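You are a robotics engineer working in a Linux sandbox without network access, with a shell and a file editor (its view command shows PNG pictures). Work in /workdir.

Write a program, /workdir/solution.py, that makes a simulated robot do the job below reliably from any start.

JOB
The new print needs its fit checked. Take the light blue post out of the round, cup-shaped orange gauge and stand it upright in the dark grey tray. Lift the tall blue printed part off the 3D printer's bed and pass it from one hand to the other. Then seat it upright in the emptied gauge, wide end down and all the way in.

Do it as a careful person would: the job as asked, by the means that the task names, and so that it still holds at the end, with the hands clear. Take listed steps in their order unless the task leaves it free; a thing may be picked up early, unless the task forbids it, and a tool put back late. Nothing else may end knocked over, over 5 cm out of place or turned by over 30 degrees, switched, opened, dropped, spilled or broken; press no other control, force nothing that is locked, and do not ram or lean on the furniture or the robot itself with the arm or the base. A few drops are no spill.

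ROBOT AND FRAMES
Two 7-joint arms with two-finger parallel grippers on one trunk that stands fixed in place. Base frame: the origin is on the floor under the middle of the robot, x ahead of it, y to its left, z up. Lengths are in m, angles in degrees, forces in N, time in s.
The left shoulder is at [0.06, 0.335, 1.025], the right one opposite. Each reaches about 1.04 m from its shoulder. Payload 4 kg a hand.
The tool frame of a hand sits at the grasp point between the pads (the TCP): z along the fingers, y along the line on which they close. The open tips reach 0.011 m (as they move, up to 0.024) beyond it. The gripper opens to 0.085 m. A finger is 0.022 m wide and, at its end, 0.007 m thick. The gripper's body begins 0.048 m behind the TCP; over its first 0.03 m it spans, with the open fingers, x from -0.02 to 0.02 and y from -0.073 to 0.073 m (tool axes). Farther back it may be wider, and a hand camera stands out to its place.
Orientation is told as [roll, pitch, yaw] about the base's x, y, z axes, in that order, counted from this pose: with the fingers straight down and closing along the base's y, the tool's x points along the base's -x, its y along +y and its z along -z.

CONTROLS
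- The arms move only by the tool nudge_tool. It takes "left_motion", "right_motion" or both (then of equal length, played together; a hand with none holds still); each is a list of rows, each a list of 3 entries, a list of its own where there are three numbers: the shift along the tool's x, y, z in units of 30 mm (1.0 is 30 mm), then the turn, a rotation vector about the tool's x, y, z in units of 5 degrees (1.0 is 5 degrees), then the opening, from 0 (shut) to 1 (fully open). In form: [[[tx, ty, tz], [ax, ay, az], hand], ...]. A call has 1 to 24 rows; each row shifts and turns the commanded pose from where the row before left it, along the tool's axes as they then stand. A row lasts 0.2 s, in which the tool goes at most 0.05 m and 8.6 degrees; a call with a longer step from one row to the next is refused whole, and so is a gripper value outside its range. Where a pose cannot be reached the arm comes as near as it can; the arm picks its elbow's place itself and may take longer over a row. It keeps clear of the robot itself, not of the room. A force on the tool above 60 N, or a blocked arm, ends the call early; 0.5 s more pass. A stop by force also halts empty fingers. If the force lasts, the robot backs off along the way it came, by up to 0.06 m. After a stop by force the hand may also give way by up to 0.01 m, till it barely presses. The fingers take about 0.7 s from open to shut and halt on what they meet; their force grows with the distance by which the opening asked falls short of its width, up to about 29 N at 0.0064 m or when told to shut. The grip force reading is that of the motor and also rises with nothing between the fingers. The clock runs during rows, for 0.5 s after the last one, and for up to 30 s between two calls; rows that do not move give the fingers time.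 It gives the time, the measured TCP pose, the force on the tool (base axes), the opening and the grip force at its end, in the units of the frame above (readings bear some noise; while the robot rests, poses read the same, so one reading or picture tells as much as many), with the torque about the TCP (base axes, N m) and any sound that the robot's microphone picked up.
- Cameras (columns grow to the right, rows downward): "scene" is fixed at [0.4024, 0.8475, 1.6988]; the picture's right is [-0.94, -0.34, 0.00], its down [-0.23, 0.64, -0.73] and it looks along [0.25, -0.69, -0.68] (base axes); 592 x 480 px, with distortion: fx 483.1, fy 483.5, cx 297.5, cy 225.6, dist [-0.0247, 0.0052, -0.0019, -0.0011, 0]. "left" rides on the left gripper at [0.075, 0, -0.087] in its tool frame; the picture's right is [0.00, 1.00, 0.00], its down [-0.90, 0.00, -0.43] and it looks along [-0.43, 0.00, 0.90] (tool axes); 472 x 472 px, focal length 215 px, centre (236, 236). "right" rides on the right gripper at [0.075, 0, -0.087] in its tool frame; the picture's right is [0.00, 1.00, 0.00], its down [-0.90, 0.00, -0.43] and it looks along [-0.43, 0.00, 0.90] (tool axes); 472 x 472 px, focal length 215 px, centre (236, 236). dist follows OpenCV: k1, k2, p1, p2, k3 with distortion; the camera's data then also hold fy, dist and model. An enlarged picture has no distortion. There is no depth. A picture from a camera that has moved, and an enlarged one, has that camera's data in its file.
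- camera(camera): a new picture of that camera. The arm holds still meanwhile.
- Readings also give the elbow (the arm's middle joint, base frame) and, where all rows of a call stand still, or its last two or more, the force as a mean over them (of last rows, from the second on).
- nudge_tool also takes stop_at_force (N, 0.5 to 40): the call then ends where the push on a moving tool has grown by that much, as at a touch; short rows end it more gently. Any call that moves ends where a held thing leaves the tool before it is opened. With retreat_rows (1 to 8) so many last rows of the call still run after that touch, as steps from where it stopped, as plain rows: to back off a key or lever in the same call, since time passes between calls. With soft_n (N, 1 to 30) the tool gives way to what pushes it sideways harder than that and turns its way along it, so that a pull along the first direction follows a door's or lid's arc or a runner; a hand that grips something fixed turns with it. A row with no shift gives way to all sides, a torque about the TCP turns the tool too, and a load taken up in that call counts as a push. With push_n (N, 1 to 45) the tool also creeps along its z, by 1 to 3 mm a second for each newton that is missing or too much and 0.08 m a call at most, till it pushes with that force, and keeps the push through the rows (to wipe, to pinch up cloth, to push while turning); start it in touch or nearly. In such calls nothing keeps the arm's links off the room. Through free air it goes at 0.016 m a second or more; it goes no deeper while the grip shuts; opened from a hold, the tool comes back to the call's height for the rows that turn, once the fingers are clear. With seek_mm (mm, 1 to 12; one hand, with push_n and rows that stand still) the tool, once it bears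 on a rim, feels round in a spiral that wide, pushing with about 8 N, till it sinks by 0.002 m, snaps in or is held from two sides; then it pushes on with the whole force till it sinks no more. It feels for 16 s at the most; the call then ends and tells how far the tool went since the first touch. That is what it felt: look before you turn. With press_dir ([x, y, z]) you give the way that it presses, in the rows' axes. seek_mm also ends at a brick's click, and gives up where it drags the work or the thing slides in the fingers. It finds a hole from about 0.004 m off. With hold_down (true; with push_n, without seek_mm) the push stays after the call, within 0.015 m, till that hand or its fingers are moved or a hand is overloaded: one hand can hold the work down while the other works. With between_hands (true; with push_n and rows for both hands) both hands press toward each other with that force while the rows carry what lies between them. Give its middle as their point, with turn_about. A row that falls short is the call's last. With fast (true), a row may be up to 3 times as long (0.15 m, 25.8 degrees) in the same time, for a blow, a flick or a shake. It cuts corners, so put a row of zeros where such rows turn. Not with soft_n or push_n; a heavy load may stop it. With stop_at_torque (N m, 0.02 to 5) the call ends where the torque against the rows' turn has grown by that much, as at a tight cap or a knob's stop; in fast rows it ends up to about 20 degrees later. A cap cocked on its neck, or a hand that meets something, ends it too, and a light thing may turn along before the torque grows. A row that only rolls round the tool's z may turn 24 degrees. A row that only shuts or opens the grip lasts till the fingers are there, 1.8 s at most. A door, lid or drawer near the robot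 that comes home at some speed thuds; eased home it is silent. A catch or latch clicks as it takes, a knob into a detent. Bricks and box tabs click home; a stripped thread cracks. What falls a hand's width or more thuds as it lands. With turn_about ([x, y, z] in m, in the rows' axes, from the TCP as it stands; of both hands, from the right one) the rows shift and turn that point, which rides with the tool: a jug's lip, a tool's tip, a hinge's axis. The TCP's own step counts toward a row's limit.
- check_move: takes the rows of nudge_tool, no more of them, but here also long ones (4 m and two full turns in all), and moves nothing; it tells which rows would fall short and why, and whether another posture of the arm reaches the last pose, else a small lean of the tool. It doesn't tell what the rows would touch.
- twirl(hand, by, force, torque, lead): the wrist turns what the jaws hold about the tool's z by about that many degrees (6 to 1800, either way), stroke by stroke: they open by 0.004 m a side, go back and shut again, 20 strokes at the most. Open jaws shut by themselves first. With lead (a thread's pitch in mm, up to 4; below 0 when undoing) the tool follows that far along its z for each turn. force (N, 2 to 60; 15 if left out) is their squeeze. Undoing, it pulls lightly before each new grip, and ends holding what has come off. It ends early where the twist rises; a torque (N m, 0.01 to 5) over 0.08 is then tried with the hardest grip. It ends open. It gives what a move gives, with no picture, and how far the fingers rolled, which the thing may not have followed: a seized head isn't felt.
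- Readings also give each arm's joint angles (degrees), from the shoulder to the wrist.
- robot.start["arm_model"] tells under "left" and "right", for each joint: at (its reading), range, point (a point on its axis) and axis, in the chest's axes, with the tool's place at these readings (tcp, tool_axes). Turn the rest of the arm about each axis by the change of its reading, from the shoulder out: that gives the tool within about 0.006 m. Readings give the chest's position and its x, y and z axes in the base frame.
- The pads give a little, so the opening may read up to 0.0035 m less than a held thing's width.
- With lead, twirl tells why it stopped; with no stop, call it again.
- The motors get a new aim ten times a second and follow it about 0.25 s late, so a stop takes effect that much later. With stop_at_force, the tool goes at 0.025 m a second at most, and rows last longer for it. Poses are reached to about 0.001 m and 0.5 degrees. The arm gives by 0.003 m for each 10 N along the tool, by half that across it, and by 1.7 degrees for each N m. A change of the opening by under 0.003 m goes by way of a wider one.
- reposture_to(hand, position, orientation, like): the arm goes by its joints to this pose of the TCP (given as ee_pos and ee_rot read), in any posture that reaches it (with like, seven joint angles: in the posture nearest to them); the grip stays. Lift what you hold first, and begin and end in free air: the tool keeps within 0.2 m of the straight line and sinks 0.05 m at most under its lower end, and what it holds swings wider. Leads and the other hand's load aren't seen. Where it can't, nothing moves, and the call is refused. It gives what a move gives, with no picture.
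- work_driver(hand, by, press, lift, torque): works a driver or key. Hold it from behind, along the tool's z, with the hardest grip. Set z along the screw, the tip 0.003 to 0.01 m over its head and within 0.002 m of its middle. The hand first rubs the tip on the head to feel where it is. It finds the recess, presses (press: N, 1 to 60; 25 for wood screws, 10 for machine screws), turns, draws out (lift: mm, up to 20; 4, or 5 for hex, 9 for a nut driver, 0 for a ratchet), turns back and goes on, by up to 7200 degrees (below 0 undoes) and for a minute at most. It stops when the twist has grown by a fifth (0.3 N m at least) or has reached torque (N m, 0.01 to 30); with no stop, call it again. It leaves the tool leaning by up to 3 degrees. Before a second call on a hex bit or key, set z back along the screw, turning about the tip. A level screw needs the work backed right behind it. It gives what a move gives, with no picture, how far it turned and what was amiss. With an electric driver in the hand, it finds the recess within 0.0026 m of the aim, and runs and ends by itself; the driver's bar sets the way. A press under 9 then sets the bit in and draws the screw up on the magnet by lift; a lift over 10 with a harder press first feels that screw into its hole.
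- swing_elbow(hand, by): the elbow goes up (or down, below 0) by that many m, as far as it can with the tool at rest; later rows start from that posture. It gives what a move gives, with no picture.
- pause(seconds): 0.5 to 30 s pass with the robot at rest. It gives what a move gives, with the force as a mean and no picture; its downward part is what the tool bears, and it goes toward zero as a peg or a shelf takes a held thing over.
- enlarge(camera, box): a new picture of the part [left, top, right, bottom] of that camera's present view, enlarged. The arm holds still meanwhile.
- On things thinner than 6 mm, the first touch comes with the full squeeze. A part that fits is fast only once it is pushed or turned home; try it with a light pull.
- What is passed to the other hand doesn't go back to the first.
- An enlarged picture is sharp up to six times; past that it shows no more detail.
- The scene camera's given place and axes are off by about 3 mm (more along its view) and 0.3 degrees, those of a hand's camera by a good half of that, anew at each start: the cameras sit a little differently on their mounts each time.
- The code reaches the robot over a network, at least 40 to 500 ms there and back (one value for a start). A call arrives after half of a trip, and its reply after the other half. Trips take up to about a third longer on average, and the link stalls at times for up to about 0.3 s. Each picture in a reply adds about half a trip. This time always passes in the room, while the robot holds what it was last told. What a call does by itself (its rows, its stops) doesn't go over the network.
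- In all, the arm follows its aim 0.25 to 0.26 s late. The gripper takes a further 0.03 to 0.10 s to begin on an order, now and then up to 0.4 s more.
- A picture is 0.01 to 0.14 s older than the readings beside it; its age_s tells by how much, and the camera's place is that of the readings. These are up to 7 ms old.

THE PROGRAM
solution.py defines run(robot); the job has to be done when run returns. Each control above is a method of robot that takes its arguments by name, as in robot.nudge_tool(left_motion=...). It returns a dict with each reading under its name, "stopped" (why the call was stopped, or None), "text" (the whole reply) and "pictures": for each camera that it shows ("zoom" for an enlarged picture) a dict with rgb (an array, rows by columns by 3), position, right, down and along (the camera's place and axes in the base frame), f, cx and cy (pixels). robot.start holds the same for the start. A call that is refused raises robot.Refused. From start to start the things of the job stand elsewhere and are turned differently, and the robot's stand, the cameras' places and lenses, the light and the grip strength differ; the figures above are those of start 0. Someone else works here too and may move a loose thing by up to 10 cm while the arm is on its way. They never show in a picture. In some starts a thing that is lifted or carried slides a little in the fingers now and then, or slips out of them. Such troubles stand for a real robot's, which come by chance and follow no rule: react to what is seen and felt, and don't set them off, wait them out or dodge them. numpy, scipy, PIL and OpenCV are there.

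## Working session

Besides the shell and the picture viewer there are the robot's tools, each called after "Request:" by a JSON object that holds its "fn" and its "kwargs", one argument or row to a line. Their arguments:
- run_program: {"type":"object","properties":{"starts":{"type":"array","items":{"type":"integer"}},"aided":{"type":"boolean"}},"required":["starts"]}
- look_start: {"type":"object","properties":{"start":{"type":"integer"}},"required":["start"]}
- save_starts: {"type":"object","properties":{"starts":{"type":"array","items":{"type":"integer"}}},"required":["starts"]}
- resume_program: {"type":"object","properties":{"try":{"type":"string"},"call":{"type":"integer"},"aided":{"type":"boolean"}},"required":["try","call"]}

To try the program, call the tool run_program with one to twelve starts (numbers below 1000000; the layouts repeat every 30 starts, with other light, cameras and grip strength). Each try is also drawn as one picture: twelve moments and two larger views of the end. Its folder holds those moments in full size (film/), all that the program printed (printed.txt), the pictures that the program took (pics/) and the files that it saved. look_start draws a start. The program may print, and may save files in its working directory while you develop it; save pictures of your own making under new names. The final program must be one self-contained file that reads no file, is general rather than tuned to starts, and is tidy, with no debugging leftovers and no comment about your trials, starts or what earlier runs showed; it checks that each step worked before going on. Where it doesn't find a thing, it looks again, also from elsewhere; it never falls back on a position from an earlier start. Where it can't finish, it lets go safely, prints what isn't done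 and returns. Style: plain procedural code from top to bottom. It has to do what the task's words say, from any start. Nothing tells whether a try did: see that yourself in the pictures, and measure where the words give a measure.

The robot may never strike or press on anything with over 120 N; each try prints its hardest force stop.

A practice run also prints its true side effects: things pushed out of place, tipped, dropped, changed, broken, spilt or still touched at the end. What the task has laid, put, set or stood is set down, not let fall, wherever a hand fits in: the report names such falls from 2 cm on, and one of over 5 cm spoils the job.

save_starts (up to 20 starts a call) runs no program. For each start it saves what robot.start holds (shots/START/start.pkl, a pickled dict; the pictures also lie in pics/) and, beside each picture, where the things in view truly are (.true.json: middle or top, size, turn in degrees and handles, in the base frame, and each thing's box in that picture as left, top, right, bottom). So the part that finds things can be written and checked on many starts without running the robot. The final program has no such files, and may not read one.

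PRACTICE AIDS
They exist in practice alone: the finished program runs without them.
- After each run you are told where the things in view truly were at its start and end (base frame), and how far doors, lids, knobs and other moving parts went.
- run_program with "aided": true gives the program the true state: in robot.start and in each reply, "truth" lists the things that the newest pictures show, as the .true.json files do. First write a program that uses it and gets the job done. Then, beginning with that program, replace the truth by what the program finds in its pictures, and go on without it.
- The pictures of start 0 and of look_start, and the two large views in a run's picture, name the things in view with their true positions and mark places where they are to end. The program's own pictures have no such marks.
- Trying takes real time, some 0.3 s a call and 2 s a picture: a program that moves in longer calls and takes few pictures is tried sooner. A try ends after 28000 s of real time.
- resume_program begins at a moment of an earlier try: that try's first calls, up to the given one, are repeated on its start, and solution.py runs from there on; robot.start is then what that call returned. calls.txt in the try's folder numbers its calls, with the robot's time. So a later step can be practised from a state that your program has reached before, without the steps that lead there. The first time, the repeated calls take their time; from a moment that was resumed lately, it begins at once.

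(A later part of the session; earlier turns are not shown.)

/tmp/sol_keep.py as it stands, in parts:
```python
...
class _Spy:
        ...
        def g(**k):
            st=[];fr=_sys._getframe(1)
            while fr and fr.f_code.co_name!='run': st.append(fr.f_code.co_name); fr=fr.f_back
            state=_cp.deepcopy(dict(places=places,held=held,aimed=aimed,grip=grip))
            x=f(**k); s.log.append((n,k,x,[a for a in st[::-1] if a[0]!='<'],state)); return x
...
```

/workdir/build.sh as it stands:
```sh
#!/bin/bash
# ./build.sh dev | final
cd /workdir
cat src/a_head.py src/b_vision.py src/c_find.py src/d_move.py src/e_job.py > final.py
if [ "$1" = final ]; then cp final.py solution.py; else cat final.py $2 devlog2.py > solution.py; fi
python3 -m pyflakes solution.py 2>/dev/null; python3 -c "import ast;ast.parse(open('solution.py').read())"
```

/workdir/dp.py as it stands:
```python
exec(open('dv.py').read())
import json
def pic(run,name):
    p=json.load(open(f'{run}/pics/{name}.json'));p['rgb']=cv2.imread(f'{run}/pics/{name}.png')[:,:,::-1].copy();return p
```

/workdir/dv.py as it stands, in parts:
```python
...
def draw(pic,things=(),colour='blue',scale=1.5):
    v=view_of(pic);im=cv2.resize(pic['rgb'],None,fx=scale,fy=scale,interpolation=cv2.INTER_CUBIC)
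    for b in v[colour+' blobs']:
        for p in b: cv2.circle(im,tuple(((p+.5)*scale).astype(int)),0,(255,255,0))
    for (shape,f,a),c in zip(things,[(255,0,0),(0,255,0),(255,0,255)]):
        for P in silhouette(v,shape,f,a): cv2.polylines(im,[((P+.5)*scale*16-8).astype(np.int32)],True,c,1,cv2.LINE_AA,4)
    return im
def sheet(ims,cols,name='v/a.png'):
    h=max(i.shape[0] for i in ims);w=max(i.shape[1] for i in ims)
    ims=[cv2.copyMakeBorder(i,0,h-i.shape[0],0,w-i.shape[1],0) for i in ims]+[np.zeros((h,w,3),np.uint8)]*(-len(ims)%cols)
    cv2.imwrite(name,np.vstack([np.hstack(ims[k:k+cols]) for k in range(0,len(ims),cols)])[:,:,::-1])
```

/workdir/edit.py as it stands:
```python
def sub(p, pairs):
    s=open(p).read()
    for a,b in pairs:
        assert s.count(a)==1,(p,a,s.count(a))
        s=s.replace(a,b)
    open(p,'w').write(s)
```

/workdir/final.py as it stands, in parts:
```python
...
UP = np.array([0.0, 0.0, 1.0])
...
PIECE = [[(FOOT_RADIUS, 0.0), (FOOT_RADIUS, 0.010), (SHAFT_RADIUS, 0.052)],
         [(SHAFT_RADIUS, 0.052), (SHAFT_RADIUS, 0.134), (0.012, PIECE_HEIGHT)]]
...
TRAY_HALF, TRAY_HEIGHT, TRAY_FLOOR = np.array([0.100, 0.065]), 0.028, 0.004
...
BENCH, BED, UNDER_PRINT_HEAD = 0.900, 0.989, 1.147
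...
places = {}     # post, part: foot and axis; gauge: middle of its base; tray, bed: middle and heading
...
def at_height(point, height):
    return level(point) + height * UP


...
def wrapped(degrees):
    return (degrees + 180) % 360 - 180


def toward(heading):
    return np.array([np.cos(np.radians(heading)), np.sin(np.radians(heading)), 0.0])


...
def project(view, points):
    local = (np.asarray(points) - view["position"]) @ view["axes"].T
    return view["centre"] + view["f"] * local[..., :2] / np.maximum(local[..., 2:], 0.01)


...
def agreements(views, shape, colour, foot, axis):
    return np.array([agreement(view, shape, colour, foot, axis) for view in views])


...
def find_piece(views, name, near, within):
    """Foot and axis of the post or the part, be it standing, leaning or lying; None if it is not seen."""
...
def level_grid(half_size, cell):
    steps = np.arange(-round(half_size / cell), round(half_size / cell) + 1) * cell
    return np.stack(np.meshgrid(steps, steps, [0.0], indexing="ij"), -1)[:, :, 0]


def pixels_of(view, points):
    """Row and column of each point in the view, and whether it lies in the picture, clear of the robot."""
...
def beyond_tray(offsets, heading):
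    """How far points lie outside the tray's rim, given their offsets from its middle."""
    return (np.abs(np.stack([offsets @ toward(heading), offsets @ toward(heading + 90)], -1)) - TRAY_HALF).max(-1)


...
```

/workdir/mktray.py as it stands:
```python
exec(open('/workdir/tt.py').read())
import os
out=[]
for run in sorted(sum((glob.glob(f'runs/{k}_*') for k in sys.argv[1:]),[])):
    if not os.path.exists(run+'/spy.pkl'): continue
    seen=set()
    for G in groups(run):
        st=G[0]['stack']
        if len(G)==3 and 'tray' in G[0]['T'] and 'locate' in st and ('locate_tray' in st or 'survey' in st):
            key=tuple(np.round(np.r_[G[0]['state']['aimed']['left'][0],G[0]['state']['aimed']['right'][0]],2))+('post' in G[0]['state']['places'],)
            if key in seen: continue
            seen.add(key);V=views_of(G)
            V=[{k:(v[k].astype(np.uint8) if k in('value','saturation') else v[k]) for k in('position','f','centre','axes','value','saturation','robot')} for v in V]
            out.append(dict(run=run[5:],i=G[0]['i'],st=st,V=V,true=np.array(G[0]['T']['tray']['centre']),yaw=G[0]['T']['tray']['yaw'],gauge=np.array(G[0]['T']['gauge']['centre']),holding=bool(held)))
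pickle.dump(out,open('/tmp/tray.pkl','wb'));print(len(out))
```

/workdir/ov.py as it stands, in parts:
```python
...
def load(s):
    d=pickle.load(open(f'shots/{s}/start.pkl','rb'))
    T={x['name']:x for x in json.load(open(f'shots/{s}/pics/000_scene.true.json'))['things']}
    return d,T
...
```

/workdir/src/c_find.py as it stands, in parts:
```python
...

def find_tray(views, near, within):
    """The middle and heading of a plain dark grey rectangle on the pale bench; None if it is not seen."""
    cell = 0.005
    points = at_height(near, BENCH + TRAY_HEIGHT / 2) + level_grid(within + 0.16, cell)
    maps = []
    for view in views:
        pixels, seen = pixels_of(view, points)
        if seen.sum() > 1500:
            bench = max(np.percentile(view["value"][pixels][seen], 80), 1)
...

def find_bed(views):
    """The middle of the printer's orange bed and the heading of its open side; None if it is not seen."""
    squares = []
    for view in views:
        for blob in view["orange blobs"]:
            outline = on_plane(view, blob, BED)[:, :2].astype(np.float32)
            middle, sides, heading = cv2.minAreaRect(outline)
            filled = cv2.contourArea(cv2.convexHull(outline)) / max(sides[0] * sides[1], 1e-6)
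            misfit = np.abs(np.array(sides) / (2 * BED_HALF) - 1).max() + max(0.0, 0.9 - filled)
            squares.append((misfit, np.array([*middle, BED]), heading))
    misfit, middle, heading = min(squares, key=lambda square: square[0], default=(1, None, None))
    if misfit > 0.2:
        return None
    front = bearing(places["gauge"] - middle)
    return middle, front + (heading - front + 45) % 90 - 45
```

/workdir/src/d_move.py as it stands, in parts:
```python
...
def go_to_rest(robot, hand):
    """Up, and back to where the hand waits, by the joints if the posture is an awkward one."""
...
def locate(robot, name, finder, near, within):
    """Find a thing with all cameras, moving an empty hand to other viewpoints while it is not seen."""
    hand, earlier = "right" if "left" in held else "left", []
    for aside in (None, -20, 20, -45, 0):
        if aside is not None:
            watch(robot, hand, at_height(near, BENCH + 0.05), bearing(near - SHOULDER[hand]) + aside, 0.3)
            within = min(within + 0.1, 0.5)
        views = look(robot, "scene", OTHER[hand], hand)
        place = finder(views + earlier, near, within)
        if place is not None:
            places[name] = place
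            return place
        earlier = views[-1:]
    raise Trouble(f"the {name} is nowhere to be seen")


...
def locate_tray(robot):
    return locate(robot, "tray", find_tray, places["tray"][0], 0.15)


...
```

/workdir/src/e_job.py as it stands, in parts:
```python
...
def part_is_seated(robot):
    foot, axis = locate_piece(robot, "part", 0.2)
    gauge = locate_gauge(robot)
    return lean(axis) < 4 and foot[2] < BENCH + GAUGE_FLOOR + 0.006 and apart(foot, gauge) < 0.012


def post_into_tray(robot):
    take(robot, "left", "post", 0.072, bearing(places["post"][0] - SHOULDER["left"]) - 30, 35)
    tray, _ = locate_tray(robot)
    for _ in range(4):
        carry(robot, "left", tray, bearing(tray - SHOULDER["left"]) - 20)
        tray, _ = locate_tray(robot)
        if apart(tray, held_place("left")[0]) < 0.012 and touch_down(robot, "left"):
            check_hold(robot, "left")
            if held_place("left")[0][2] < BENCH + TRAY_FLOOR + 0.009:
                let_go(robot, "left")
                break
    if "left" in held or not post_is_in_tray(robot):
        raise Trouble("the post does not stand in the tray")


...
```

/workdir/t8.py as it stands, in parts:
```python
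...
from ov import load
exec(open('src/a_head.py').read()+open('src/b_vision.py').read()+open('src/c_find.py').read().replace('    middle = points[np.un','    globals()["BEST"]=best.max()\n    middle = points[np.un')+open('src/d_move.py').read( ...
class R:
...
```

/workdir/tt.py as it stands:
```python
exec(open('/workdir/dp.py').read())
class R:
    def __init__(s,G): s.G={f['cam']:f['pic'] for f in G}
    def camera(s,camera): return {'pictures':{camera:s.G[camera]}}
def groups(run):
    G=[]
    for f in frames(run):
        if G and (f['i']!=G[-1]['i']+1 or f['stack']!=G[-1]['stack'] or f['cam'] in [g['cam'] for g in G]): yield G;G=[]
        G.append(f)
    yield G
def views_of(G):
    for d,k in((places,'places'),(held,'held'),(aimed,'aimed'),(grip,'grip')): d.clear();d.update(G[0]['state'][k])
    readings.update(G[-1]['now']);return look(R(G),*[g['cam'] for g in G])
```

```bash
cd /workdir && python3 mktray.py 010 011 015 016 018 020 021 025 && cat > te.py <<'EOF'
import os
os.environ['OMP_NUM_THREADS']=os.environ['OPENBLAS_NUM_THREADS']='1'
exec(open('/workdir/dv.py').read())
D=pickle.load(open('/tmp/tray.pkl','rb'))
def maps(views,points):
    grey,pale,count=np.zeros((3,*points.shape[:2]))
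    for view in views:
        pixels, seen = pixels_of(view, points)
        if seen.sum() > 1500:
            value=view['value'].astype(int)
            bench = max(np.percentile(value[pixels][seen], 80), 1)
            brightness = value[pixels] / bench
            roughness = np.abs(value - cv2.blur(value.astype(np.float32), (5, 5)))[pixels] / bench
            plain = seen & (view["saturation"][pixels] < 95)
            grey += plain & (brightness > 0.2) & (brightness < 0.68) & (roughness < 0.06)
            pale += plain & (brightness > 0.72)
            count += seen
    return grey/np.maximum(count,1),pale/np.maximum(count,1),count>0
def mean(image, where):
    kernel = where / np.float32(where.sum())
    return np.maximum(cv2.filter2D(image.astype(np.float32), -1, kernel, borderType=cv2.BORDER_CONSTANT), 0)
def one(k):
    d=D[k];cell=.005
    points=at_height(d['gauge'],BENCH+TRAY_HEIGHT/2)+level_grid(.66,cell)
    grey,pale,seen=maps(d['V'],points)
    S=[];H=range(0,180,5)
    for h in H:
        beyond=beyond_tray(level_grid(.16,cell),h);inside,around=beyond<0,(beyond>.005)&(beyond<.03)
        S.append(mean(grey-2*pale,inside)*mean(pale-.6*grey,around))
    S=np.array(S);dist=np.linalg.norm((points-d['true'])[...,:2],axis=-1)
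    a=np.unravel_index(np.where(dist<.1,S,0).argmax(),S.shape);b=np.unravel_index(np.where(dist>.1,S,0).argmax(),S.shape)
    e=beyond_tray(points-d['true'],d['yaw'])
    off=points[a[1:]]-d['true'];off=np.array([off@toward(d['yaw']),off@toward(d['yaw']+90)])
    return dict(k=k,tag=(d['run'],d['i']),hold=d['holding'],s=S[a],off=1000*off,dh=wrapped(2*(H[a[0]]-d['yaw']))/2,false=S[b],vis=seen[e<.03].mean(),bare=pale[e<0].mean(),bare10=pale[e<-.01].mean(),grey=grey[e<0].mean())
if __name__=='__main__':
    from multiprocessing import Pool
    R=Pool(2).map(one,range(len(D)));pickle.dump(R,open('/tmp/te.pkl','wb'))
    for k in('s','false','vis','bare','bare10','grey'): print(k,np.percentile([r[k] for r in R],[0,2,10,50,90,98,100]).round(2))
    for r in sorted(R,key=lambda r:r['s']):
        if r['s']<.25 or abs(r['off']).max()>18 or r['false']>.2: print(r['tag'],r['hold'],*[f"{k}={np.round(r[k],2)}" for k in('s','off','dh','false','vis','bare','grey')])
EOF
time python3 te.py
```

```text
171
s [0.02 0.04 0.33 0.44 0.63 0.71 0.75]
false [0.09 0.1  0.17 0.21 0.26 0.32 0.33]
vis [0.13 0.21 1.   1.   1.   1.   1.  ]
bare [0.   0.   0.   0.   0.02 0.03 0.06]
bare10 [0.   0.   0.   0.   0.01 0.03 0.06]
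grey [0.03 0.07 0.64 0.81 0.94 0.97 0.98]
('025_start211', 81) True s=0.019999999552965164 off=[ 4.24 13.68] dh=8.0 false=0.10999999940395355 vis=0.14 bare=0.0 grey=0.03
('025_start211', 91) True s=0.019999999552965164 off=[ 4.24 13.68] dh=8.0 false=0.10999999940395355 vis=0.13 bare=0.0 grey=0.03
('025_start211', 123) True s=0.029999999329447746 off=[-2.82 13.31] dh=8.0 false=0.09000000357627869 vis=0.17 bare=0.0 grey=0.06
('025_start211', 133) True s=0.029999999329447746 off=[-2.82 13.31] dh=8.0 false=0.09000000357627869 vis=0.16 bare=0.0 grey=0.06
('025_start211', 86) True s=0.05000000074505806 off=[ 55.15 -11.98] dh=38.0 false=0.10999999940395355 vis=0.27 bare=0.0 grey=0.09
('025_start211', 138) True s=0.05999999865889549 off=[-18.81 -19.4 ] dh=-72.0 false=0.10000000149011612 vis=0.28 bare=0.0 grey=0.08
('025_start211', 128) True s=0.05999999865889549 off=[-25.5  -26.83] dh=-52.0 false=0.17000000178813934 vis=0.33 bare=0.0 grey=0.13
('025_start211', 186) True s=0.05999999865889549 off=[-18.81 -19.4 ] dh=-72.0 false=0.09000000357627869 vis=0.28 bare=0.0 grey=0.1
('021_start37', 64) False s=0.23999999463558197 off=[-11.31  -0.39] dh=-8.0 false=0.1899999976158142 vis=1.0 bare=0.01 grey=0.65
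('021_start37', 46) True s=0.25 off=[-14.22 -18.19] dh=7.0 false=0.1899999976158142 vis=1.0 bare=0.05 grey=0.79
('021_start37', 185) False s=0.25 off=[-13.3  -4. ] dh=7.0 false=0.20999999344348907 vis=1.0 bare=0.0 grey=0.68
('025_start204', 152) False s=0.28999999165534973 off=[7.53 2.87] dh=3.0 false=0.3199999928474426 vis=1.0 bare=0.01 grey=0.6
('018_start33', 53) False s=0.30000001192092896 off=[-1.8   1.33] dh=-3.0 false=0.20999999344348907 vis=1.0 bare=0.01 grey=0.66
('021_start37', 54) True s=0.30000001192092896 off=[27.68 -2.57] dh=-3.0 false=0.18000000715255737 vis=1.0 bare=0.03 grey=0.81
('010_start7', 3) False s=0.3199999928474426 off=[-14.96   3.02] dh=12.0 false=0.20999999344348907 vis=1.0 bare=0.0 grey=0.98
('020_start41', 39) True s=0.3199999928474426 off=[ 4.93 -4.09] dh=-6.0 false=0.23999999463558197 vis=1.0 bare=0.0 grey=0.74
('025_start211', 118) True s=0.33000001311302185 off=[-23.64   5.13] dh=3.0 false=0.23999999463558197 vis=1.0 bare=0.0 grey=0.88
('025_start211', 76) True s=0.33000001311302185 off=[-23.64   5.13] dh=3.0 false=0.23000000417232513 vis=0.99 bare=0.0 grey=0.86
('025_start211', 24) True s=0.33000001311302185 off=[1.93 3.64] dh=-2.0 false=0.20999999344348907 vis=0.89 bare=0.0 grey=0.77
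('020_start41', 49) False s=0.33000001311302185 off=[-0.07 -4.  ] dh=-6.0 false=0.23999999463558197 vis=1.0 bare=0.01 grey=0.6
('018_start51', 51) False s=0.3400000035762787 off=[ 0.93 -0.37] dh=3.0 false=0.25 vis=1.0 bare=0.01 grey=0.67
('025_start204', 50) False s=0.3400000035762787 off=[2.65 1.41] dh=3.0 false=0.3199999928474426 vis=1.0 bare=0.01 grey=0.66
('025_start117', 154) False s=0.3499999940395355 off=[1. 1.] dh=-5.0 false=0.23000000417232513 vis=1.0 bare=0.01 grey=0.64
('020_start41', 89) False s=0.3499999940395355 off=[5.02 0.91] dh=-6.0 false=0.20000000298023224 vis=1.0 bare=0.02 grey=0.61
('025_start117', 52) False s=0.36000001430511475 off=[ 2. -0.] dh=-5.0 false=0.25999999046325684 vis=1.0 bare=0.0 grey=0.67
('025_start208', 158) False s=0.36000001430511475 off=[-1.12 -1.66] dh=1.0 false=0.23999999463558197 vis=1.0 bare=0.02 grey=0.65
('021_start43', 62) True s=0.3700000047683716 off=[-1.93 -8.73] dh=-19.0 false=0.20000000298023224 vis=1.0 bare=0.0 grey=0.82
('020_start49', 120) False s=0.3700000047683716 off=[ 6.56 -2.65] dh=-2.0 false=0.2199999988079071 vis=1.0 bare=0.01 grey=0.64
('025_start206', 52) False s=0.3700000047683716 off=[-2.67 -0.92] dh=-1.0 false=0.23999999463558197 vis=1.0 bare=0.01 grey=0.63
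('025_start206', 42) True s=0.3700000047683716 off=[30.87 -0.59] dh=9.0 false=0.23999999463558197 vis=1.0 bare=0.06 grey=0.77
('025_start208', 50) False s=0.3700000047683716 off=[ 1.64 -4.72] dh=1.0 false=0.20999999344348907 vis=1.0 bare=0.01 grey=0.66
('025_start206', 156) False s=0.3700000047683716 off=[-0.88 -1.8 ] dh=-1.0 false=0.25 vis=1.0 bare=0.01 grey=0.62
('021_start37', 30) True s=0.3700000047683716 off=[-14.72  -4.05] dh=17.0 false=0.20000000298023224 vis=1.0 bare=0.0 grey=0.97
('025_start204', 24) True s=0.3700000047683716 off=[13.6  10.63] dh=8.0 false=0.33000001311302185 vis=0.99 bare=0.0 grey=0.94
('021_start32', 219) False s=0.3799999952316284 off=[ 9.84 -2.04] dh=-1.0 false=0.25 vis=1.0 bare=0.02 grey=0.64
('025_start201', 52) False s=0.3799999952316284 off=[3.73 3.89] dh=3.0 false=0.20999999344348907 vis=1.0 bare=0.02 grey=0.67
('021_start53', 197) False s=0.3799999952316284 off=[-3.52  5.35] dh=2.0 false=0.23000000417232513 vis=1.0 bare=0.0 grey=0.68
('011_start24', 3) False s=0.38999998569488525 off=[ 3.59 -0.36] dh=3.0 false=0.28999999165534973 vis=1.0 bare=0.0 grey=0.85
('025_start201', 42) True s=0.38999998569488525 off=[  5.51 -18.4 ] dh=-17.0 false=0.2199999988079071 vis=1.0 bare=0.02 grey=0.81
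('025_start204', 40) True s=0.38999998569488525 off=[11.48  6.1 ] dh=-2.0 false=0.30000001192092896 vis=1.0 bare=0.0 grey=0.81
('018_start36', 49) False s=0.38999998569488525 off=[-2.93 -2.1 ] dh=-3.0 false=0.20999999344348907 vis=1.0 bare=0.02 grey=0.65
('025_start202', 54) False s=0.38999998569488525 off=[-1.75  2.63] dh=2.0 false=0.2199999988079071 vis=1.0 bare=0.01 grey=0.67
('025_start210', 158) False s=0.38999998569488525 off=[ 2.12 -0.71] dh=3.0 false=0.23000000417232513 vis=1.0 bare=0.0 grey=0.68
('021_start37', 3) False s=0.4000000059604645 off=[-14.72  -4.05] dh=7.0 false=0.20999999344348907 vis=1.0 bare=0.0 grey=0.98
('025_start202', 158) False s=0.4000000059604645 off=[ -0.64 -12.19] dh=2.0 false=0.25 vis=1.0 bare=0.01 grey=0.7
('020_start46', 95) False s=0.4000000059604645 off=[-1.8   4.66] dh=-2.0 false=0.23000000417232513 vis=1.0 bare=0.01 grey=0.66
('025_start210', 54) False s=0.4000000059604645 off=[1.42 4.24] dh=-2.0 false=0.23999999463558197 vis=1.0 bare=0.0 grey=0.68
('020_start49', 61) False s=0.4000000059604645 off=[4.6  1.95] dh=3.0 false=0.2199999988079071 vis=1.0 bare=0.0 grey=0.68
('020_start49', 51) True s=0.4099999964237213 off=[4.6  1.95] dh=3.0 false=0.2199999988079071 vis=1.0 bare=0.02 grey=0.81
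('020_start46', 55) False s=0.4099999964237213 off=[-4.45  0.42] dh=-2.0 false=0.2199999988079071 vis=1.0 bare=0.01 grey=0.65
('018_start51', 41) True s=0.41999998688697815 off=[ -0.06 -16.16] dh=-12.0 false=0.2800000011920929 vis=1.0 bare=0.02 grey=0.79
('021_start48', 189) False s=0.41999998688697815 off=[ 4.24 -6.78] dh=2.0 false=0.20999999344348907 vis=1.0 bare=0.0 grey=0.66
('025_start210', 44) True s=0.41999998688697815 off=[-3.53  3.54] dh=-7.0 false=0.23999999463558197 vis=1.0 bare=0.01 grey=0.78
('025_start202', 44) True s=0.4300000071525574 off=[ -1.38 -29.38] dh=2.0 false=0.23000000417232513 vis=1.0 bare=0.0 grey=0.78
('025_start204', 3) False s=0.4300000071525574 off=[12.42  4.34] dh=3.0 false=0.3100000023841858 vis=1.0 bare=0.0 grey=0.86
('025_start208', 40) True s=0.4300000071525574 off=[-1.16 -8.87] dh=1.0 false=0.20000000298023224 vis=1.0 bare=0.0 grey=0.77
('020_start46', 45) True s=0.4300000071525574 off=[-4.45  0.42] dh=-2.0 false=0.2199999988079071 vis=1.0 bare=0.02 grey=0.78
('025_start211', 46) True s=0.4300000071525574 off=[-5.8   2.53] dh=8.0 false=0.30000001192092896 vis=0.95 bare=0.01 grey=0.76
('025_start117', 42) True s=0.4399999976158142 off=[ 2. -5.] dh=-5.0 false=0.25999999046325684 vis=1.0 bare=0.0 grey=0.82
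('020_start35', 57) False s=0.4399999976158142 off=[-5.55  1.08] dh=-1.0 false=0.20999999344348907 vis=1.0 bare=0.01 grey=0.65
('025_start205', 160) False s=0.4399999976158142 off=[-2.51  1.93] dh=-1.0 false=0.20000000298023224 vis=1.0 bare=0.0 grey=0.61
('020_start50', 49) False s=0.4399999976158142 off=[-0.3   5.38] dh=0.0 false=0.25 vis=1.0 bare=0.0 grey=0.64
('018_start50', 49) False s=0.4399999976158142 off=[0.12 4.47] dh=-5.0 false=0.23999999463558197 vis=1.0 bare=0.0 grey=0.65
('025_start205', 58) False s=0.44999998807907104 off=[-2.51  1.93] dh=-1.0 false=0.20000000298023224 vis=1.0 bare=0.01 grey=0.64
('020_start50', 39) True s=0.46000000834465027 off=[4.23 7.49] dh=-5.0 false=0.2199999988079071 vis=1.0 bare=0.0 grey=0.75
('018_start50', 39) True s=0.46000000834465027 off=[4.65 6.58] dh=-5.0 false=0.20999999344348907 vis=1.0 bare=0.0 grey=0.75
('025_start205', 48) True s=0.4699999988079071 off=[1.64 4.72] dh=-1.0 false=0.20000000298023224 vis=1.0 bare=0.04 grey=0.78
('018_start36', 39) True s=0.47999998927116394 off=[-2.75 -7.1 ] dh=-8.0 false=0.20999999344348907 vis=1.0 bare=0.0 grey=0.84
('011_start4', 3) False s=0.49000000953674316 off=[-5.79  2.74] dh=1.0 false=0.20999999344348907 vis=1.0 bare=0.0 grey=0.9
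('025_start201', 3) False s=0.5 off=[2.25 5.56] dh=3.0 false=0.20999999344348907 vis=1.0 bare=0.01 grey=0.86
('020_start35', 47) True s=0.5 off=[-5.55  1.08] dh=4.0 false=0.20999999344348907 vis=1.0 bare=0.03 grey=0.78
('015_start51', 3) False s=0.5 off=[-4.26  2.8 ] dh=3.0 false=0.23999999463558197 vis=1.0 bare=0.0 grey=0.86
('016_start51', 3) False s=0.5 off=[-4.26  2.8 ] dh=3.0 false=0.23999999463558197 vis=1.0 bare=0.0 grey=0.86
('018_start51', 3) False s=0.5 off=[-4.26  2.8 ] dh=3.0 false=0.23999999463558197 vis=1.0 bare=0.0 grey=0.86
('025_start211', 3) False s=0.5099999904632568 off=[1.26 2.9 ] dh=-2.0 false=0.2199999988079071 vis=1.0 bare=0.0 grey=0.97
('015_start41', 3) False s=0.5099999904632568 off=[-1.98  1.03] dh=-6.0 false=0.20999999344348907 vis=1.0 bare=0.01 grey=0.83
('020_start41', 3) False s=0.5099999904632568 off=[-1.98  1.03] dh=-6.0 false=0.20999999344348907 vis=1.0 bare=0.01 grey=0.83
('025_start117', 24) True s=0.5099999904632568 off=[ 1. 10.] dh=-5.0 false=0.2800000011920929 vis=1.0 bare=0.0 grey=0.97
('025_start208', 3) False s=0.5099999904632568 off=[ 1.08 -5.55] dh=1.0 false=0.23000000417232513 vis=1.0 bare=0.01 grey=0.83
('018_start33', 3) False s=0.5099999904632568 off=[ 0.02 -2.24] dh=-3.0 false=0.25 vis=1.0 bare=0.0 grey=0.92
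('016_start33', 3) False s=0.5199999809265137 off=[-2.25  2.22] dh=-3.0 false=0.25 vis=1.0 bare=0.0 grey=0.92
('015_start33', 3) False s=0.5199999809265137 off=[-2.25  2.22] dh=-3.0 false=0.25 vis=1.0 bare=0.0 grey=0.92
('011_start2', 3) False s=0.5199999809265137 off=[ 3.77 -2.41] dh=-1.0 false=0.23999999463558197 vis=1.0 bare=0.01 grey=0.88
('021_start43', 30) True s=0.5199999809265137 off=[-1.03  9.85] dh=1.0 false=0.27000001072883606 vis=1.0 bare=0.0 grey=0.93
('020_start41', 23) True s=0.5299999713897705 off=[-1.14 -7.98] dh=-6.0 false=0.27000001072883606 vis=1.0 bare=0.0 grey=0.92
('025_start202', 3) False s=0.5400000214576721 off=[-1.75  2.63] dh=2.0 false=0.23999999463558197 vis=1.0 bare=0.0 grey=0.94
('018_start36', 3) False s=0.550000011920929 off=[-3.93 -2.14] dh=-3.0 false=0.20999999344348907 vis=1.0 bare=0.0 grey=0.87
('015_start36', 3) False s=0.550000011920929 off=[-3.93 -2.14] dh=-3.0 false=0.20999999344348907 vis=1.0 bare=0.0 grey=0.86
('016_start36', 3) False s=0.550000011920929 off=[-3.93 -2.14] dh=-3.0 false=0.20999999344348907 vis=1.0 bare=0.0 grey=0.86
('015_start49', 3) False s=0.5600000023841858 off=[ 6.17 -1.73] dh=3.0 false=0.2199999988079071 vis=1.0 bare=0.0 grey=0.94
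('020_start49', 3) False s=0.5600000023841858 off=[ 6.17 -1.73] dh=3.0 false=0.2199999988079071 vis=1.0 bare=0.0 grey=0.94
('025_start202', 24) True s=0.5600000023841858 off=[ -0.02 -11.4 ] dh=2.0 false=0.25999999046325684 vis=1.0 bare=0.0 grey=0.91
('025_start207', 24) True s=0.5699999928474426 off=[-11.   3.] dh=-5.0 false=0.23000000417232513 vis=1.0 bare=0.0 grey=0.89
('015_start46', 3) False s=0.5799999833106995 off=[-4.13 -0.95] dh=-2.0 false=0.23000000417232513 vis=1.0 bare=0.0 grey=0.94
('025_start210', 3) False s=0.5799999833106995 off=[3.82 1.55] dh=3.0 false=0.23999999463558197 vis=1.0 bare=0.0 grey=0.93
('016_start46', 3) False s=0.5799999833106995 off=[-4.13 -0.95] dh=-2.0 false=0.2199999988079071 vis=1.0 bare=0.0 grey=0.94
('020_start46', 3) False s=0.5799999833106995 off=[-4.13 -0.95] dh=-2.0 false=0.2199999988079071 vis=1.0 bare=0.0 grey=0.94
('025_start117', 3) False s=0.5799999833106995 off=[-3.  4.] dh=-5.0 false=0.23000000417232513 vis=1.0 bare=0.01 grey=0.96
('020_start46', 23) True s=0.5899999737739563 off=[-5.3   0.95] dh=-2.0 false=0.20999999344348907 vis=1.0 bare=0.01 grey=0.94
('018_start50', 23) True s=0.5899999737739563 off=[1.03 4.89] dh=-5.0 false=0.23999999463558197 vis=1.0 bare=0.0 grey=0.9
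('020_start50', 23) True s=0.5899999737739563 off=[1.03 4.89] dh=-5.0 false=0.23999999463558197 vis=1.0 bare=0.0 grey=0.9
('021_start53', 3) False s=0.5899999737739563 off=[-1.64  7.89] dh=2.0 false=0.25 vis=1.0 bare=0.0 grey=0.95
('025_start206', 3) False s=0.5899999737739563 off=[-0.37 -7.61] dh=-1.0 false=0.25 vis=1.0 bare=0.0 grey=0.87
('010_start0', 3) False s=0.6000000238418579 off=[3.13 6.5 ] dh=-2.0 false=0.2199999988079071 vis=1.0 bare=0.0 grey=0.93
('025_start210', 24) True s=0.6000000238418579 off=[ 3.11 -0.57] dh=3.0 false=0.25999999046325684 vis=1.0 bare=0.0 grey=0.94
('021_start32', 3) False s=0.6000000238418579 off=[ 8.74 -2.93] dh=-1.0 false=0.23999999463558197 vis=1.0 bare=0.02 grey=0.92
('011_start8', 3) False s=0.6100000143051147 off=[ 2.39 -7.44] dh=3.0 false=0.2800000011920929 vis=1.0 bare=0.0 grey=0.91
('015_start40', 3) False s=0.6200000047683716 off=[13.01  0.8 ] dh=1.0 false=0.20000000298023224 vis=1.0 bare=0.0 grey=0.79
('016_start40', 3) False s=0.6200000047683716 off=[13.01  0.8 ] dh=1.0 false=0.20000000298023224 vis=1.0 bare=0.0 grey=0.79
('011_start18', 3) False s=0.6200000047683716 off=[ 0.42 -4.45] dh=2.0 false=0.25 vis=1.0 bare=0.0 grey=0.92
('025_start209', 24) True s=0.6299999952316284 off=[-1.93  6.73] dh=1.0 false=0.23999999463558197 vis=1.0 bare=0.0 grey=0.91
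('015_start42', 3) False s=0.6399999856948853 off=[2.12 0.71] dh=5.0 false=0.23000000417232513 vis=1.0 bare=0.0 grey=0.93
('025_start205', 3) False s=0.6399999856948853 off=[-1.68  2.49] dh=-1.0 false=0.20000000298023224 vis=1.0 bare=0.0 grey=0.91
('021_start48', 30) True s=0.6600000262260437 off=[ 2.33 -5.62] dh=2.0 false=0.23999999463558197 vis=1.0 bare=0.0 grey=0.94
('025_start208', 24) True s=0.6600000262260437 off=[-1.62  8.33] dh=1.0 false=0.27000001072883606 vis=1.0 bare=0.0 grey=0.94
('020_start49', 23) True s=0.6700000166893005 off=[10.77  0.23] dh=3.0 false=0.23000000417232513 vis=1.0 bare=0.0 grey=0.93
('018_start36', 23) True s=0.6800000071525574 off=[-4.1   2.86] dh=-3.0 false=0.23999999463558197 vis=1.0 bare=0.0 grey=0.94
('025_start205', 24) True s=0.6800000071525574 off=[-2.51  1.93] dh=-1.0 false=0.20999999344348907 vis=1.0 bare=0.01 grey=0.91
('025_start206', 24) True s=0.6899999976158142 off=[-0.37 -7.61] dh=-1.0 false=0.25999999046325684 vis=1.0 bare=0.0 grey=0.9
('020_start35', 23) True s=0.7099999785423279 off=[-2.76 -3.07] dh=-1.0 false=0.20000000298023224 vis=1.0 bare=0.0 grey=0.91
('018_start33', 23) True s=0.7200000286102295 off=[-10.71  -3.21] dh=-3.0 false=0.23000000417232513 vis=1.0 bare=0.0 grey=0.93
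('018_start51', 23) True s=0.7400000095367432 off=[0. 0.] dh=3.0 false=0.33000001311302185 vis=1.0 bare=0.0 grey=0.95
('025_start201', 24) True s=0.75 off=[9.86 5.72] dh=3.0 false=0.20000000298023224 vis=1.0 bare=0.04 grey=0.88
real	0m21.619s
user	0m41.153s
sys	0m0.716s
```

```bash
cd /workdir && cat > te.py <<'EOF'
import os
os.environ['OMP_NUM_THREADS']=os.environ['OPENBLAS_NUM_THREADS']='1'
exec(open('/workdir/dv.py').read())
D=pickle.load(open('/tmp/tray.pkl','rb'))
def maps(views,points):
    grey,pale=np.zeros((2,*points.shape[:2]),bool)
    for view in views:
        pixels, seen = pixels_of(view, points)
        if seen.sum() > 1500:
            value=view['value'].astype(int)
            bench = max(np.percentile(value[pixels][seen], 80), 1)
            brightness = value[pixels] / bench
            roughness = np.abs(value - cv2.blur(value.astype(np.float32), (5, 5)))[pixels] / bench
            plain = seen & (view["saturation"][pixels] < 95)
            grey |= plain & (brightness > 0.2) & (brightness < 0.68) & (roughness < 0.06)
            pale |= plain & (brightness > 0.72)
    return grey&~pale,pale
def mean(image, where):
    kernel = where / np.float32(where.sum())
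    return np.maximum(cv2.filter2D(image.astype(np.float32), -1, kernel, borderType=cv2.BORDER_CONSTANT), 0)
def one(k):
    d=D[k];cell=.005
    points=at_height(d['gauge'],BENCH+TRAY_HEIGHT/2)+level_grid(.66,cell)
    grey,pale=maps(d['V'],points)
    S={m:[] for m in('all','min','geo')};H=range(0,180,5);g=level_grid(.16,cell)
    for h in H:
        beyond=beyond_tray(g,h);inside,around=beyond<0,(beyond>.005)&(beyond<.03)
        I=mean(grey-2.*pale,inside);E=pale-.6*grey
        sides=np.array([mean(E,around&(g@toward(h+q)>TRAY_HALF[q//90%2])) for q in(0,90,180,270)])
        S['all'].append(I*mean(E,around));S['min'].append(I*sides.min(0));S['geo'].append(I*sides.prod(0)**.25)
    dist=np.linalg.norm((points-d['true'])[...,:2],axis=-1);e=beyond_tray(points-d['true'],d['yaw'])
    out=dict(k=k,tag=(d['run'],d['i']),hold=d['holding'],bare=pale[e<0].mean(),grey=grey[e<0].mean())
    for m,s in S.items():
        s=np.array(s);a=np.unravel_index(np.where(dist<.1,s,0).argmax(),s.shape);b=np.unravel_index(np.where(dist>.1,s,0).argmax(),s.shape)
        off=points[a[1:]]-d['true'];off=np.array([off@toward(d['yaw']),off@toward(d['yaw']+90)])
        out[m]=(s[a],s[b],*np.abs(1000*off),abs(wrapped(2*(H[a[0]]-d['yaw']))/2))
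    return out
if __name__=='__main__':
    from multiprocessing import Pool
    R=Pool(2).map(one,range(len(D)));pickle.dump(R,open('/tmp/te.pkl','wb'))
    hid=[r for r in R if r['grey']<.3];R=[r for r in R if r['grey']>=.3]
    for k in('bare','grey'): print(k,np.percentile([r[k] for r in R],[0,2,10,50,90,98,100]).round(2))
    for m in('all','min','geo'):
        print(m,'(true,false,long,short,deg) at 0,2,50,98,100%');print(np.percentile([r[m] for r in R],[0,2,50,98,100],axis=0).round(2).T,'hidden',np.max([r[m][:2] for r in hid],0).round(2))
    for r in sorted(R,key=lambda r:r['geo'][0])[:4]+sorted(R,key=lambda r:-r['geo'][1])[:2]+sorted(R,key=lambda r:-r['bare'])[:3]: print(r['k'],r['tag'],r['hold'],np.round(r['geo'],2),round(r['bare'],2))
EOF
time python3 te.py
```

```text
bare [0.   0.   0.   0.01 0.05 0.09 0.17]
grey [0.7  0.78 0.83 0.96 0.99 1.   1.  ]
all (true,false,long,short,deg) at 0,2,50,98,100%
[[ 0.34  0.41  0.71  0.93  0.97]
 [ 0.14  0.23  0.28  0.39  0.4 ]
 [ 0.    0.04  3.13 18.   33.06]
 [ 0.    0.05  2.9  11.12 17.94]
 [ 0.    0.    2.    6.76 14.  ]] hidden [0.06 0.17]
min (true,false,long,short,deg) at 0,2,50,98,100%
[[ 0.12  0.29  0.64  0.91  0.95]
 [ 0.03  0.03  0.06  0.1   0.11]
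 [ 0.    0.31  4.26 17.26 24.29]
 [ 0.    0.05  3.28 16.05 17.44]
 [ 0.    0.    3.   17.   39.  ]] hidden [0.04 0.07]
geo (true,false,long,short,deg) at 0,2,50,98,100%
[[ 0.25  0.38  0.73  0.93  0.97]
 [ 0.05  0.06  0.1   0.19  0.24]
 [ 0.    0.15  3.13 18.51 30.87]
 [ 0.    0.05  2.86 14.12 17.44]
 [ 0.    0.    2.   12.76 17.  ]] hidden [0.06 0.09]
161 ('025_start211', 76) True [ 0.25  0.06 22.53 16.05  8.  ] 0.0
165 ('025_start211', 118) True [ 0.26  0.06 22.53 16.05  8.  ] 0.0
157 ('025_start211', 24) True [ 0.31  0.07  7.73 14.57 13.  ] 0.0
79 ('021_start37', 46) True [ 0.37  0.11  6.98 17.44 12.  ] 0.15
118 ('025_start203', 42) True [0.66 0.24 5.06 0.59 3.  ] 0.0
111 ('025_start202', 3) False [0.79 0.19 0.89 4.38 2.  ] 0.0
133 ('025_start206', 42) True [ 0.45  0.14 30.87  0.59  4.  ] 0.17
79 ('021_start37', 46) True [ 0.37  0.11  6.98 17.44 12.  ] 0.15
128 ('025_start205', 48) True [0.53 0.13 5.3  6.07 1.  ] 0.1
real	1m0.922s
user	1m53.335s
sys	0m3.336s
```

```bash
cd /workdir && python3 - <<'EOF'
from edit import sub
s=open('src/c_find.py').read()
a=s.index('def find_tray(');b=s.index('def find_bed(')
s=s[:a]+'''def grey_and_pale(views, points):
    """Which of these points some view shows as smooth dark grey, and which as bare bench, which overrules that."""
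    grey, pale = np.zeros((2, *points.shape[:2]), bool)
    for view in views:
        pixels, seen = pixels_of(view, points)
        if seen.sum() > 1500:
            bench = max(np.percentile(view["value"][pixels][seen], 80), 1)
            brightness = view["value"][pixels] / bench
            roughness = np.abs(view["value"] - cv2.blur(view["value"].astype(np.float32), (5, 5)))[pixels] / bench
            plain = seen & (view["saturation"][pixels] < 95)
            grey |= plain & (brightness > 0.2) & (brightness < 0.68) & (roughness < 0.06)
            pale |= plain & (brightness > 0.72)
    return grey & ~pale, pale


def find_tray(views, near, within):
    """The middle and heading of a dark grey rectangle with bare bench on all its sides; None if it is not seen."""
    points = at_height(near, BENCH + TRAY_HEIGHT / 2) + level_grid(within + 0.16, 0.005)
    offsets = level_grid(0.16, 0.005)
    grey, pale = grey_and_pale(views, points)

    def mean(image, where):
        kernel = where / np.float32(where.sum())
        return np.maximum(cv2.filter2D(image.astype(np.float32), -1, kernel, borderType=cv2.BORDER_CONSTANT), 0)

    def scores(heading):
        beyond = beyond_tray(offsets, heading)
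        sides = [(beyond > 0.005) & (beyond < 0.03) & (offsets @ toward(heading + 90 * side) > TRAY_HALF[side % 2])
                 for side in range(4)]
        return mean(grey - 2.0 * pale, beyond < 0) * np.prod([mean(pale - 0.6 * grey, side) for side in sides], 0) ** 0.25

    by_heading = {heading: scores(heading) for heading in range(0, 180, 5)}
    heading = max(by_heading, key=lambda heading: by_heading[heading].max())
    best = by_heading[heading]
    if "tray" in places:
        # An arm may hide much of the tray, so it counts as unmoved until bare bench shows where it was last seen.
        bare = pale[beyond_tray(points - places["tray"][0], places["tray"][1]) < 0].mean()
        if bare < (0.08 if best.max() > 0.6 else 0.2):
            return places["tray"]
    middle = points[np.unravel_index(best.argmax(), best.shape)]
    return (at_height(middle, BENCH), heading) if best.max() > 0.35 else None


'''+s[b:]
s=s.replace('''        return mean(grey - 2.0 * pale, beyond < 0) * np.prod([mean(pale - 0.6 * grey, side) for side in sides], 0) ** 0.25
''','''        around = np.prod([mean(pale - 0.6 * grey, side) for side in sides], 0) ** 0.25
        return mean(grey - 2.0 * pale, beyond < 0) * around
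''')
open('src/c_find.py','w').write(s)
sub('src/d_move.py',[('''            places[name] = place
            return place
        earlier''','''            places[name] = place
            if earlier and hand == "right":
                go_to_rest(robot, hand)
            return place
        earlier''')])
sub('src/e_job.py',[('''def post_into_tray(robot):
''','''def post_into_tray(robot):
    locate_tray(robot)
''')])
EOF
./build.sh dev; grep -n '.\{121,\}' src/*.py; python3 t8.py 0 40 | grep -o "tray.*bed" | awk '{print $2}' | sort -n | tr '\n' ' '; python3 t8.py 60 80 | grep -o "tray.*bed" | cut -c6-20 | tr '\n' ' '; echo; python3 trace.py runs/025_start201 118 185 | cut -c1-150 | grep -v "^       \(post\|tray\)"
```

```text
0.46 0.52 0.54 0.64 0.64 0.66 0.67 0.71 0.71 0.72 0.72 0.74 0.75 0.76 0.77 0.77 0.77 0.77 0.78 0.78 0.78 0.78 0.79 0.79 0.8 0.82 0.82 0.82 0.82 0.83 0.84 0.85 0.86 0.87 0.87 0.88 0.88 0.88 0.88 0.9 0.76 [4 3] bed 0.81 [-6 -1] be 0.77 [3 3] bed 0.73 [-3  0] be 0.77 [ -2 -15]  0.68 [1 8] bed 0.84 [5 3] bed 0.56 [-6  6] be 0.82 [1 3] bed 0.83 [ 1 13] be 0.8 [2 6] bed 0.8 [1 3] bed 0.87 [ 1 -2] be 0.9 [3 6] bed 0.78 [0 7] bed 0.73 [-3  1] be 0.77 [ 4 17] be 0.69 [4 2] bed 0.84 [3 1] bed 0.66 [-2  9] be 
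       right:h=66~[-1,-1,0]/0v0
119 seat_part>carry>shift r [682,263,1014] o 31 F [0,0,0] q    
       right:h=66~[-1,-1,0]/0v0
       gauge~[-3,1]
       right:h=65~[-2,-2,1]/0v0
126 seat_part>insert r [682,264,1005] o 31 F [0,1,0] q    
127 seat_part>insert r [683,264,995] o 31 F [0,1,1] q  stopped in row 9 (right hand): the force on the tool changed  
128 seat_part>insert r [680,267,995] o 31 F [-1,0,0] q    
129 seat_part>insert r [680,267,994] o 31 F [-1,-1,0] q  stopped in row 4 (right hand): the force on the tool changed  
130 seat_part>insert r [677,270,993] o 31 F [-1,0,0] q    
131 seat_part>insert r [677,270,991] o 31 F [0,0,0] q  stopped in row 4 (right hand): the force on the tool changed  
132 seat_part>insert r [676,271,992] o 31 F [0,0,0] q    
133 seat_part>insert r [675,272,991] o 31 F [0,0,0] q  stopped in row 3 (right hand): the force on the tool changed  
134 seat_part>insert r [672,276,991] o 31 F [0,0,1] q    
135 seat_part>insert r [672,276,991] o 31 F [0,1,1] q  stopped in row 3 (right hand): the force on the tool changed  
136 seat_part>insert r [681,266,987] o 31 F [0,0,-1] q    
137 seat_part>insert r [680,267,972] o 31 F [0,0,0] q  stopped in row 7 (right hand): the force on the tool changed  
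       part~[-2,-3,0]/1v0
139 seat_part>let_go>set_fingers r [680,267,972] o 85 F [-1,1,0] q    
140 seat_part>let_go r [609,199,992] o 85 F [1,0,0] q    
       part~[-1,-2,0]/0v0
       gauge~[0,0]
148 check_the_end>clear_hands>go_to_rest r [454,-104,1170] o 85 F [-1,0,0] q [11,-12,3,128,96,-33,-80]   
150 check_the_end>clear_hands>go_to_rest l [470,270,1169] o 85 F [0,0,0] q [-11,-17,5,127,115,-37,-96]   
       part~[12,-3,-2]/0v0
       gauge~[-2,-1]
       part~[13,-3,-2]/0v0
166 take>pick_up>set_fingers r [454,-104,1170] o 85 F [-1,0,0] q    
168 take>pick_up>go_to_best r [608,187,1002] o 85 F [0,-1,0] q [50,41,11,105,4,-40,-10]   
       part~[9,7,-3]/0v0
170 seat_part>take>pick_up r [645,235,984] o 85 F [0,-1,0] q    
       part~[7,4,-2]/0v0
172 take>pick_up>close_on r [684,273,970] o 85 F [-1,0,0] q    
174 pick_up>close_on>set_fingers r [684,273,970] o 31 F [-1,0,0] q    
       right:h=66~[5,6,-2]/0v0
176 seat_part>watch>go_to_best l [566,351,1061] o 85 F [0,1,0] q [-15,14,18,115,106,-56,-65]   
181 locate>watch>go_to_best l [457,374,1121] o 85 F [0,0,0] q [-19,-8,21,125,118,-55,-79]   
end t 233.2 {'post': ([0.792, 0.49, 0.973], 0), 'tray': ([0.781, 0.497, 0.914], 0), 'part': ([0.672, 0.276, 0.975], 0), 'gauge': ([0.672, 0.275, 0.915
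```

```bash
cd /workdir && python3 - <<'EOF'
exec(open('/workdir/tt.py').read())
ims=[]
for G in groups('runs/025_start201'):
    if G[0]['stack'][:3]==['check_the_end','part_is_seated','locate_piece'] or G[0]['i'] in(169,171):
        V=views_of(G);p=find_piece(V,'part',places['part'][0],.2);t=at_height(np.array(G[0]['T']['part']['centre']),.906)
        print(G[0]['i'],(1000*(p[0]-t)).round(),agreements(V,PIECE,'blue',*p).round(2),agreements(V,PIECE,'blue',t,UP).round(2))
        for g,v in zip(G,V):
            im=draw(g['pic'],[(PIECE,*p),(PIECE,t,UP)],scale=2.5);u,w=(project(v,t+.06*UP)*2.5).astype(int)
            ims.append(cv2.copyMakeBorder(im,250,250,250,250,0)[w:w+500,u+90:u+410])
sheet(ims[:5],5)
EOF
```

```text
157 [12. -3. -2.] [0.47 0.15 0.55] [0.08 0.51 0.54]
169 [ 9.  7. -3.] [0.69] [0.46]
171 [ 7.  4. -2.] [0.78] [0.53]
```

View /workdir/v/a.png

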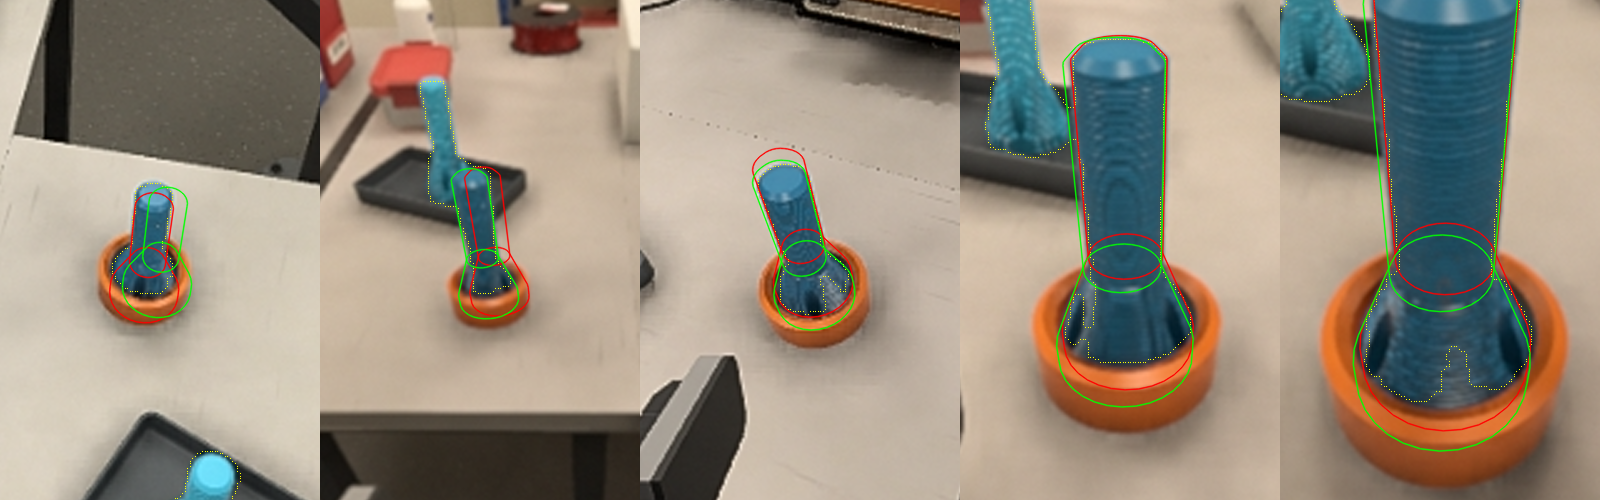

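```bash
cd /workdir && sed -i 's/and apart(foot, gauge) < 0.012$/and apart(foot, gauge) < 0.025/' src/e_job.py && ./build.sh dev && grep -n "apart(foot, gauge)" solution.py
```

```text
962:    return lean(axis) < 4 and foot[2] < BENCH + GAUGE_FLOOR + 0.006 and apart(foot, gauge) < 0.025
```

Request:
{"fn": "save_starts", "kwargs": {
  "starts": [301,331,361,391,421,451,481,511,541,571,601,631,661,691,721,751,781,811,841,871]
}}

```text
shots/301: start.pkl, pics/000_scene.true.json, pics/000_right.true.json, pics/000_left.true.json
shots/331: start.pkl, pics/000_scene.true.json, pics/000_right.true.json, pics/000_left.true.json
shots/361: start.pkl, pics/000_scene.true.json, pics/000_right.true.json, pics/000_left.true.json
shots/391: start.pkl, pics/000_scene.true.json, pics/000_right.true.json, pics/000_left.true.json
shots/421: start.pkl, pics/000_scene.true.json, pics/000_right.true.json, pics/000_left.true.json
shots/451: start.pkl, pics/000_scene.true.json, pics/000_right.true.json, pics/000_left.true.json
shots/481: start.pkl, pics/000_scene.true.json, pics/000_right.true.json, pics/000_left.true.json
shots/511: start.pkl, pics/000_scene.true.json, pics/000_right.true.json, pics/000_left.true.json
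shots/541: start.pkl, pics/000_scene.true.json, pics/000_right.true.json, pics/000_left.true.json
shots/571: start.pkl, pics/000_scene.true.json, pics/000_right.true.json, pics/000_left.true.json
shots/601: start.pkl, pics/000_scene.true.json, pics/000_right.true.json, pics/000_left.true.json
shots/631: start.pkl, pics/000_scene.true.json, pics/000_right.true.json, pics/000_left.true.json
shots/661: start.pkl, pics/000_scene.true.json, pics/000_right.true.json, pics/000_left.true.json
shots/691: start.pkl, pics/000_scene.true.json, pics/000_right.true.json, pics/000_left.true.json
shots/721: start.pkl, pics/000_scene.true.json, pics/000_right.true.json, pics/000_left.true.json
shots/751: start.pkl, pics/000_scene.true.json, pics/000_right.true.json, pics/000_left.true.json
shots/781: start.pkl, pics/000_scene.true.json, pics/000_right.true.json, pics/000_left.true.json
shots/811: start.pkl, pics/000_scene.true.json, pics/000_right.true.json, pics/000_left.true.json
shots/841: start.pkl, pics/000_scene.true.json, pics/000_right.true.json, pics/000_left.true.json
shots/871: start.pkl, pics/000_scene.true.json, pics/000_right.true.json, pics/000_left.true.json
```

Request:
{"fn": "save_starts", "kwargs": {
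  "starts": [302,303,304,305,306,307,308,309,310,311,312,313,314,315,316,317,318,319,320,321]
}}

```text
shots/302: start.pkl, pics/000_scene.true.json, pics/000_right.true.json, pics/000_left.true.json
shots/303: start.pkl, pics/000_scene.true.json, pics/000_right.true.json, pics/000_left.true.json
shots/304: start.pkl, pics/000_scene.true.json, pics/000_right.true.json, pics/000_left.true.json
shots/305: start.pkl, pics/000_scene.true.json, pics/000_right.true.json, pics/000_left.true.json
shots/306: start.pkl, pics/000_scene.true.json, pics/000_right.true.json, pics/000_left.true.json
shots/307: start.pkl, pics/000_scene.true.json, pics/000_right.true.json, pics/000_left.true.json
shots/308: start.pkl, pics/000_scene.true.json, pics/000_right.true.json, pics/000_left.true.json
shots/309: start.pkl, pics/000_scene.true.json, pics/000_right.true.json, pics/000_left.true.json
shots/310: start.pkl, pics/000_scene.true.json, pics/000_right.true.json, pics/000_left.true.json
shots/311: start.pkl, pics/000_scene.true.json, pics/000_right.true.json, pics/000_left.true.json
shots/312: start.pkl, pics/000_scene.true.json, pics/000_right.true.json, pics/000_left.true.json
shots/313: start.pkl, pics/000_scene.true.json, pics/000_right.true.json, pics/000_left.true.json
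shots/314: start.pkl, pics/000_scene.true.json, pics/000_right.true.json, pics/000_left.true.json
shots/315: start.pkl, pics/000_scene.true.json, pics/000_right.true.json, pics/000_left.true.json
shots/316: start.pkl, pics/000_scene.true.json, pics/000_right.true.json, pics/000_left.true.json
shots/317: start.pkl, pics/000_scene.true.json, pics/000_right.true.json, pics/000_left.true.json
shots/318: start.pkl, pics/000_scene.true.json, pics/000_right.true.json, pics/000_left.true.json
shots/319: start.pkl, pics/000_scene.true.json, pics/000_right.true.json, pics/000_left.true.json
shots/320: start.pkl, pics/000_scene.true.json, pics/000_right.true.json, pics/000_left.true.json
shots/321: start.pkl, pics/000_scene.true.json, pics/000_right.true.json, pics/000_left.true.json
```

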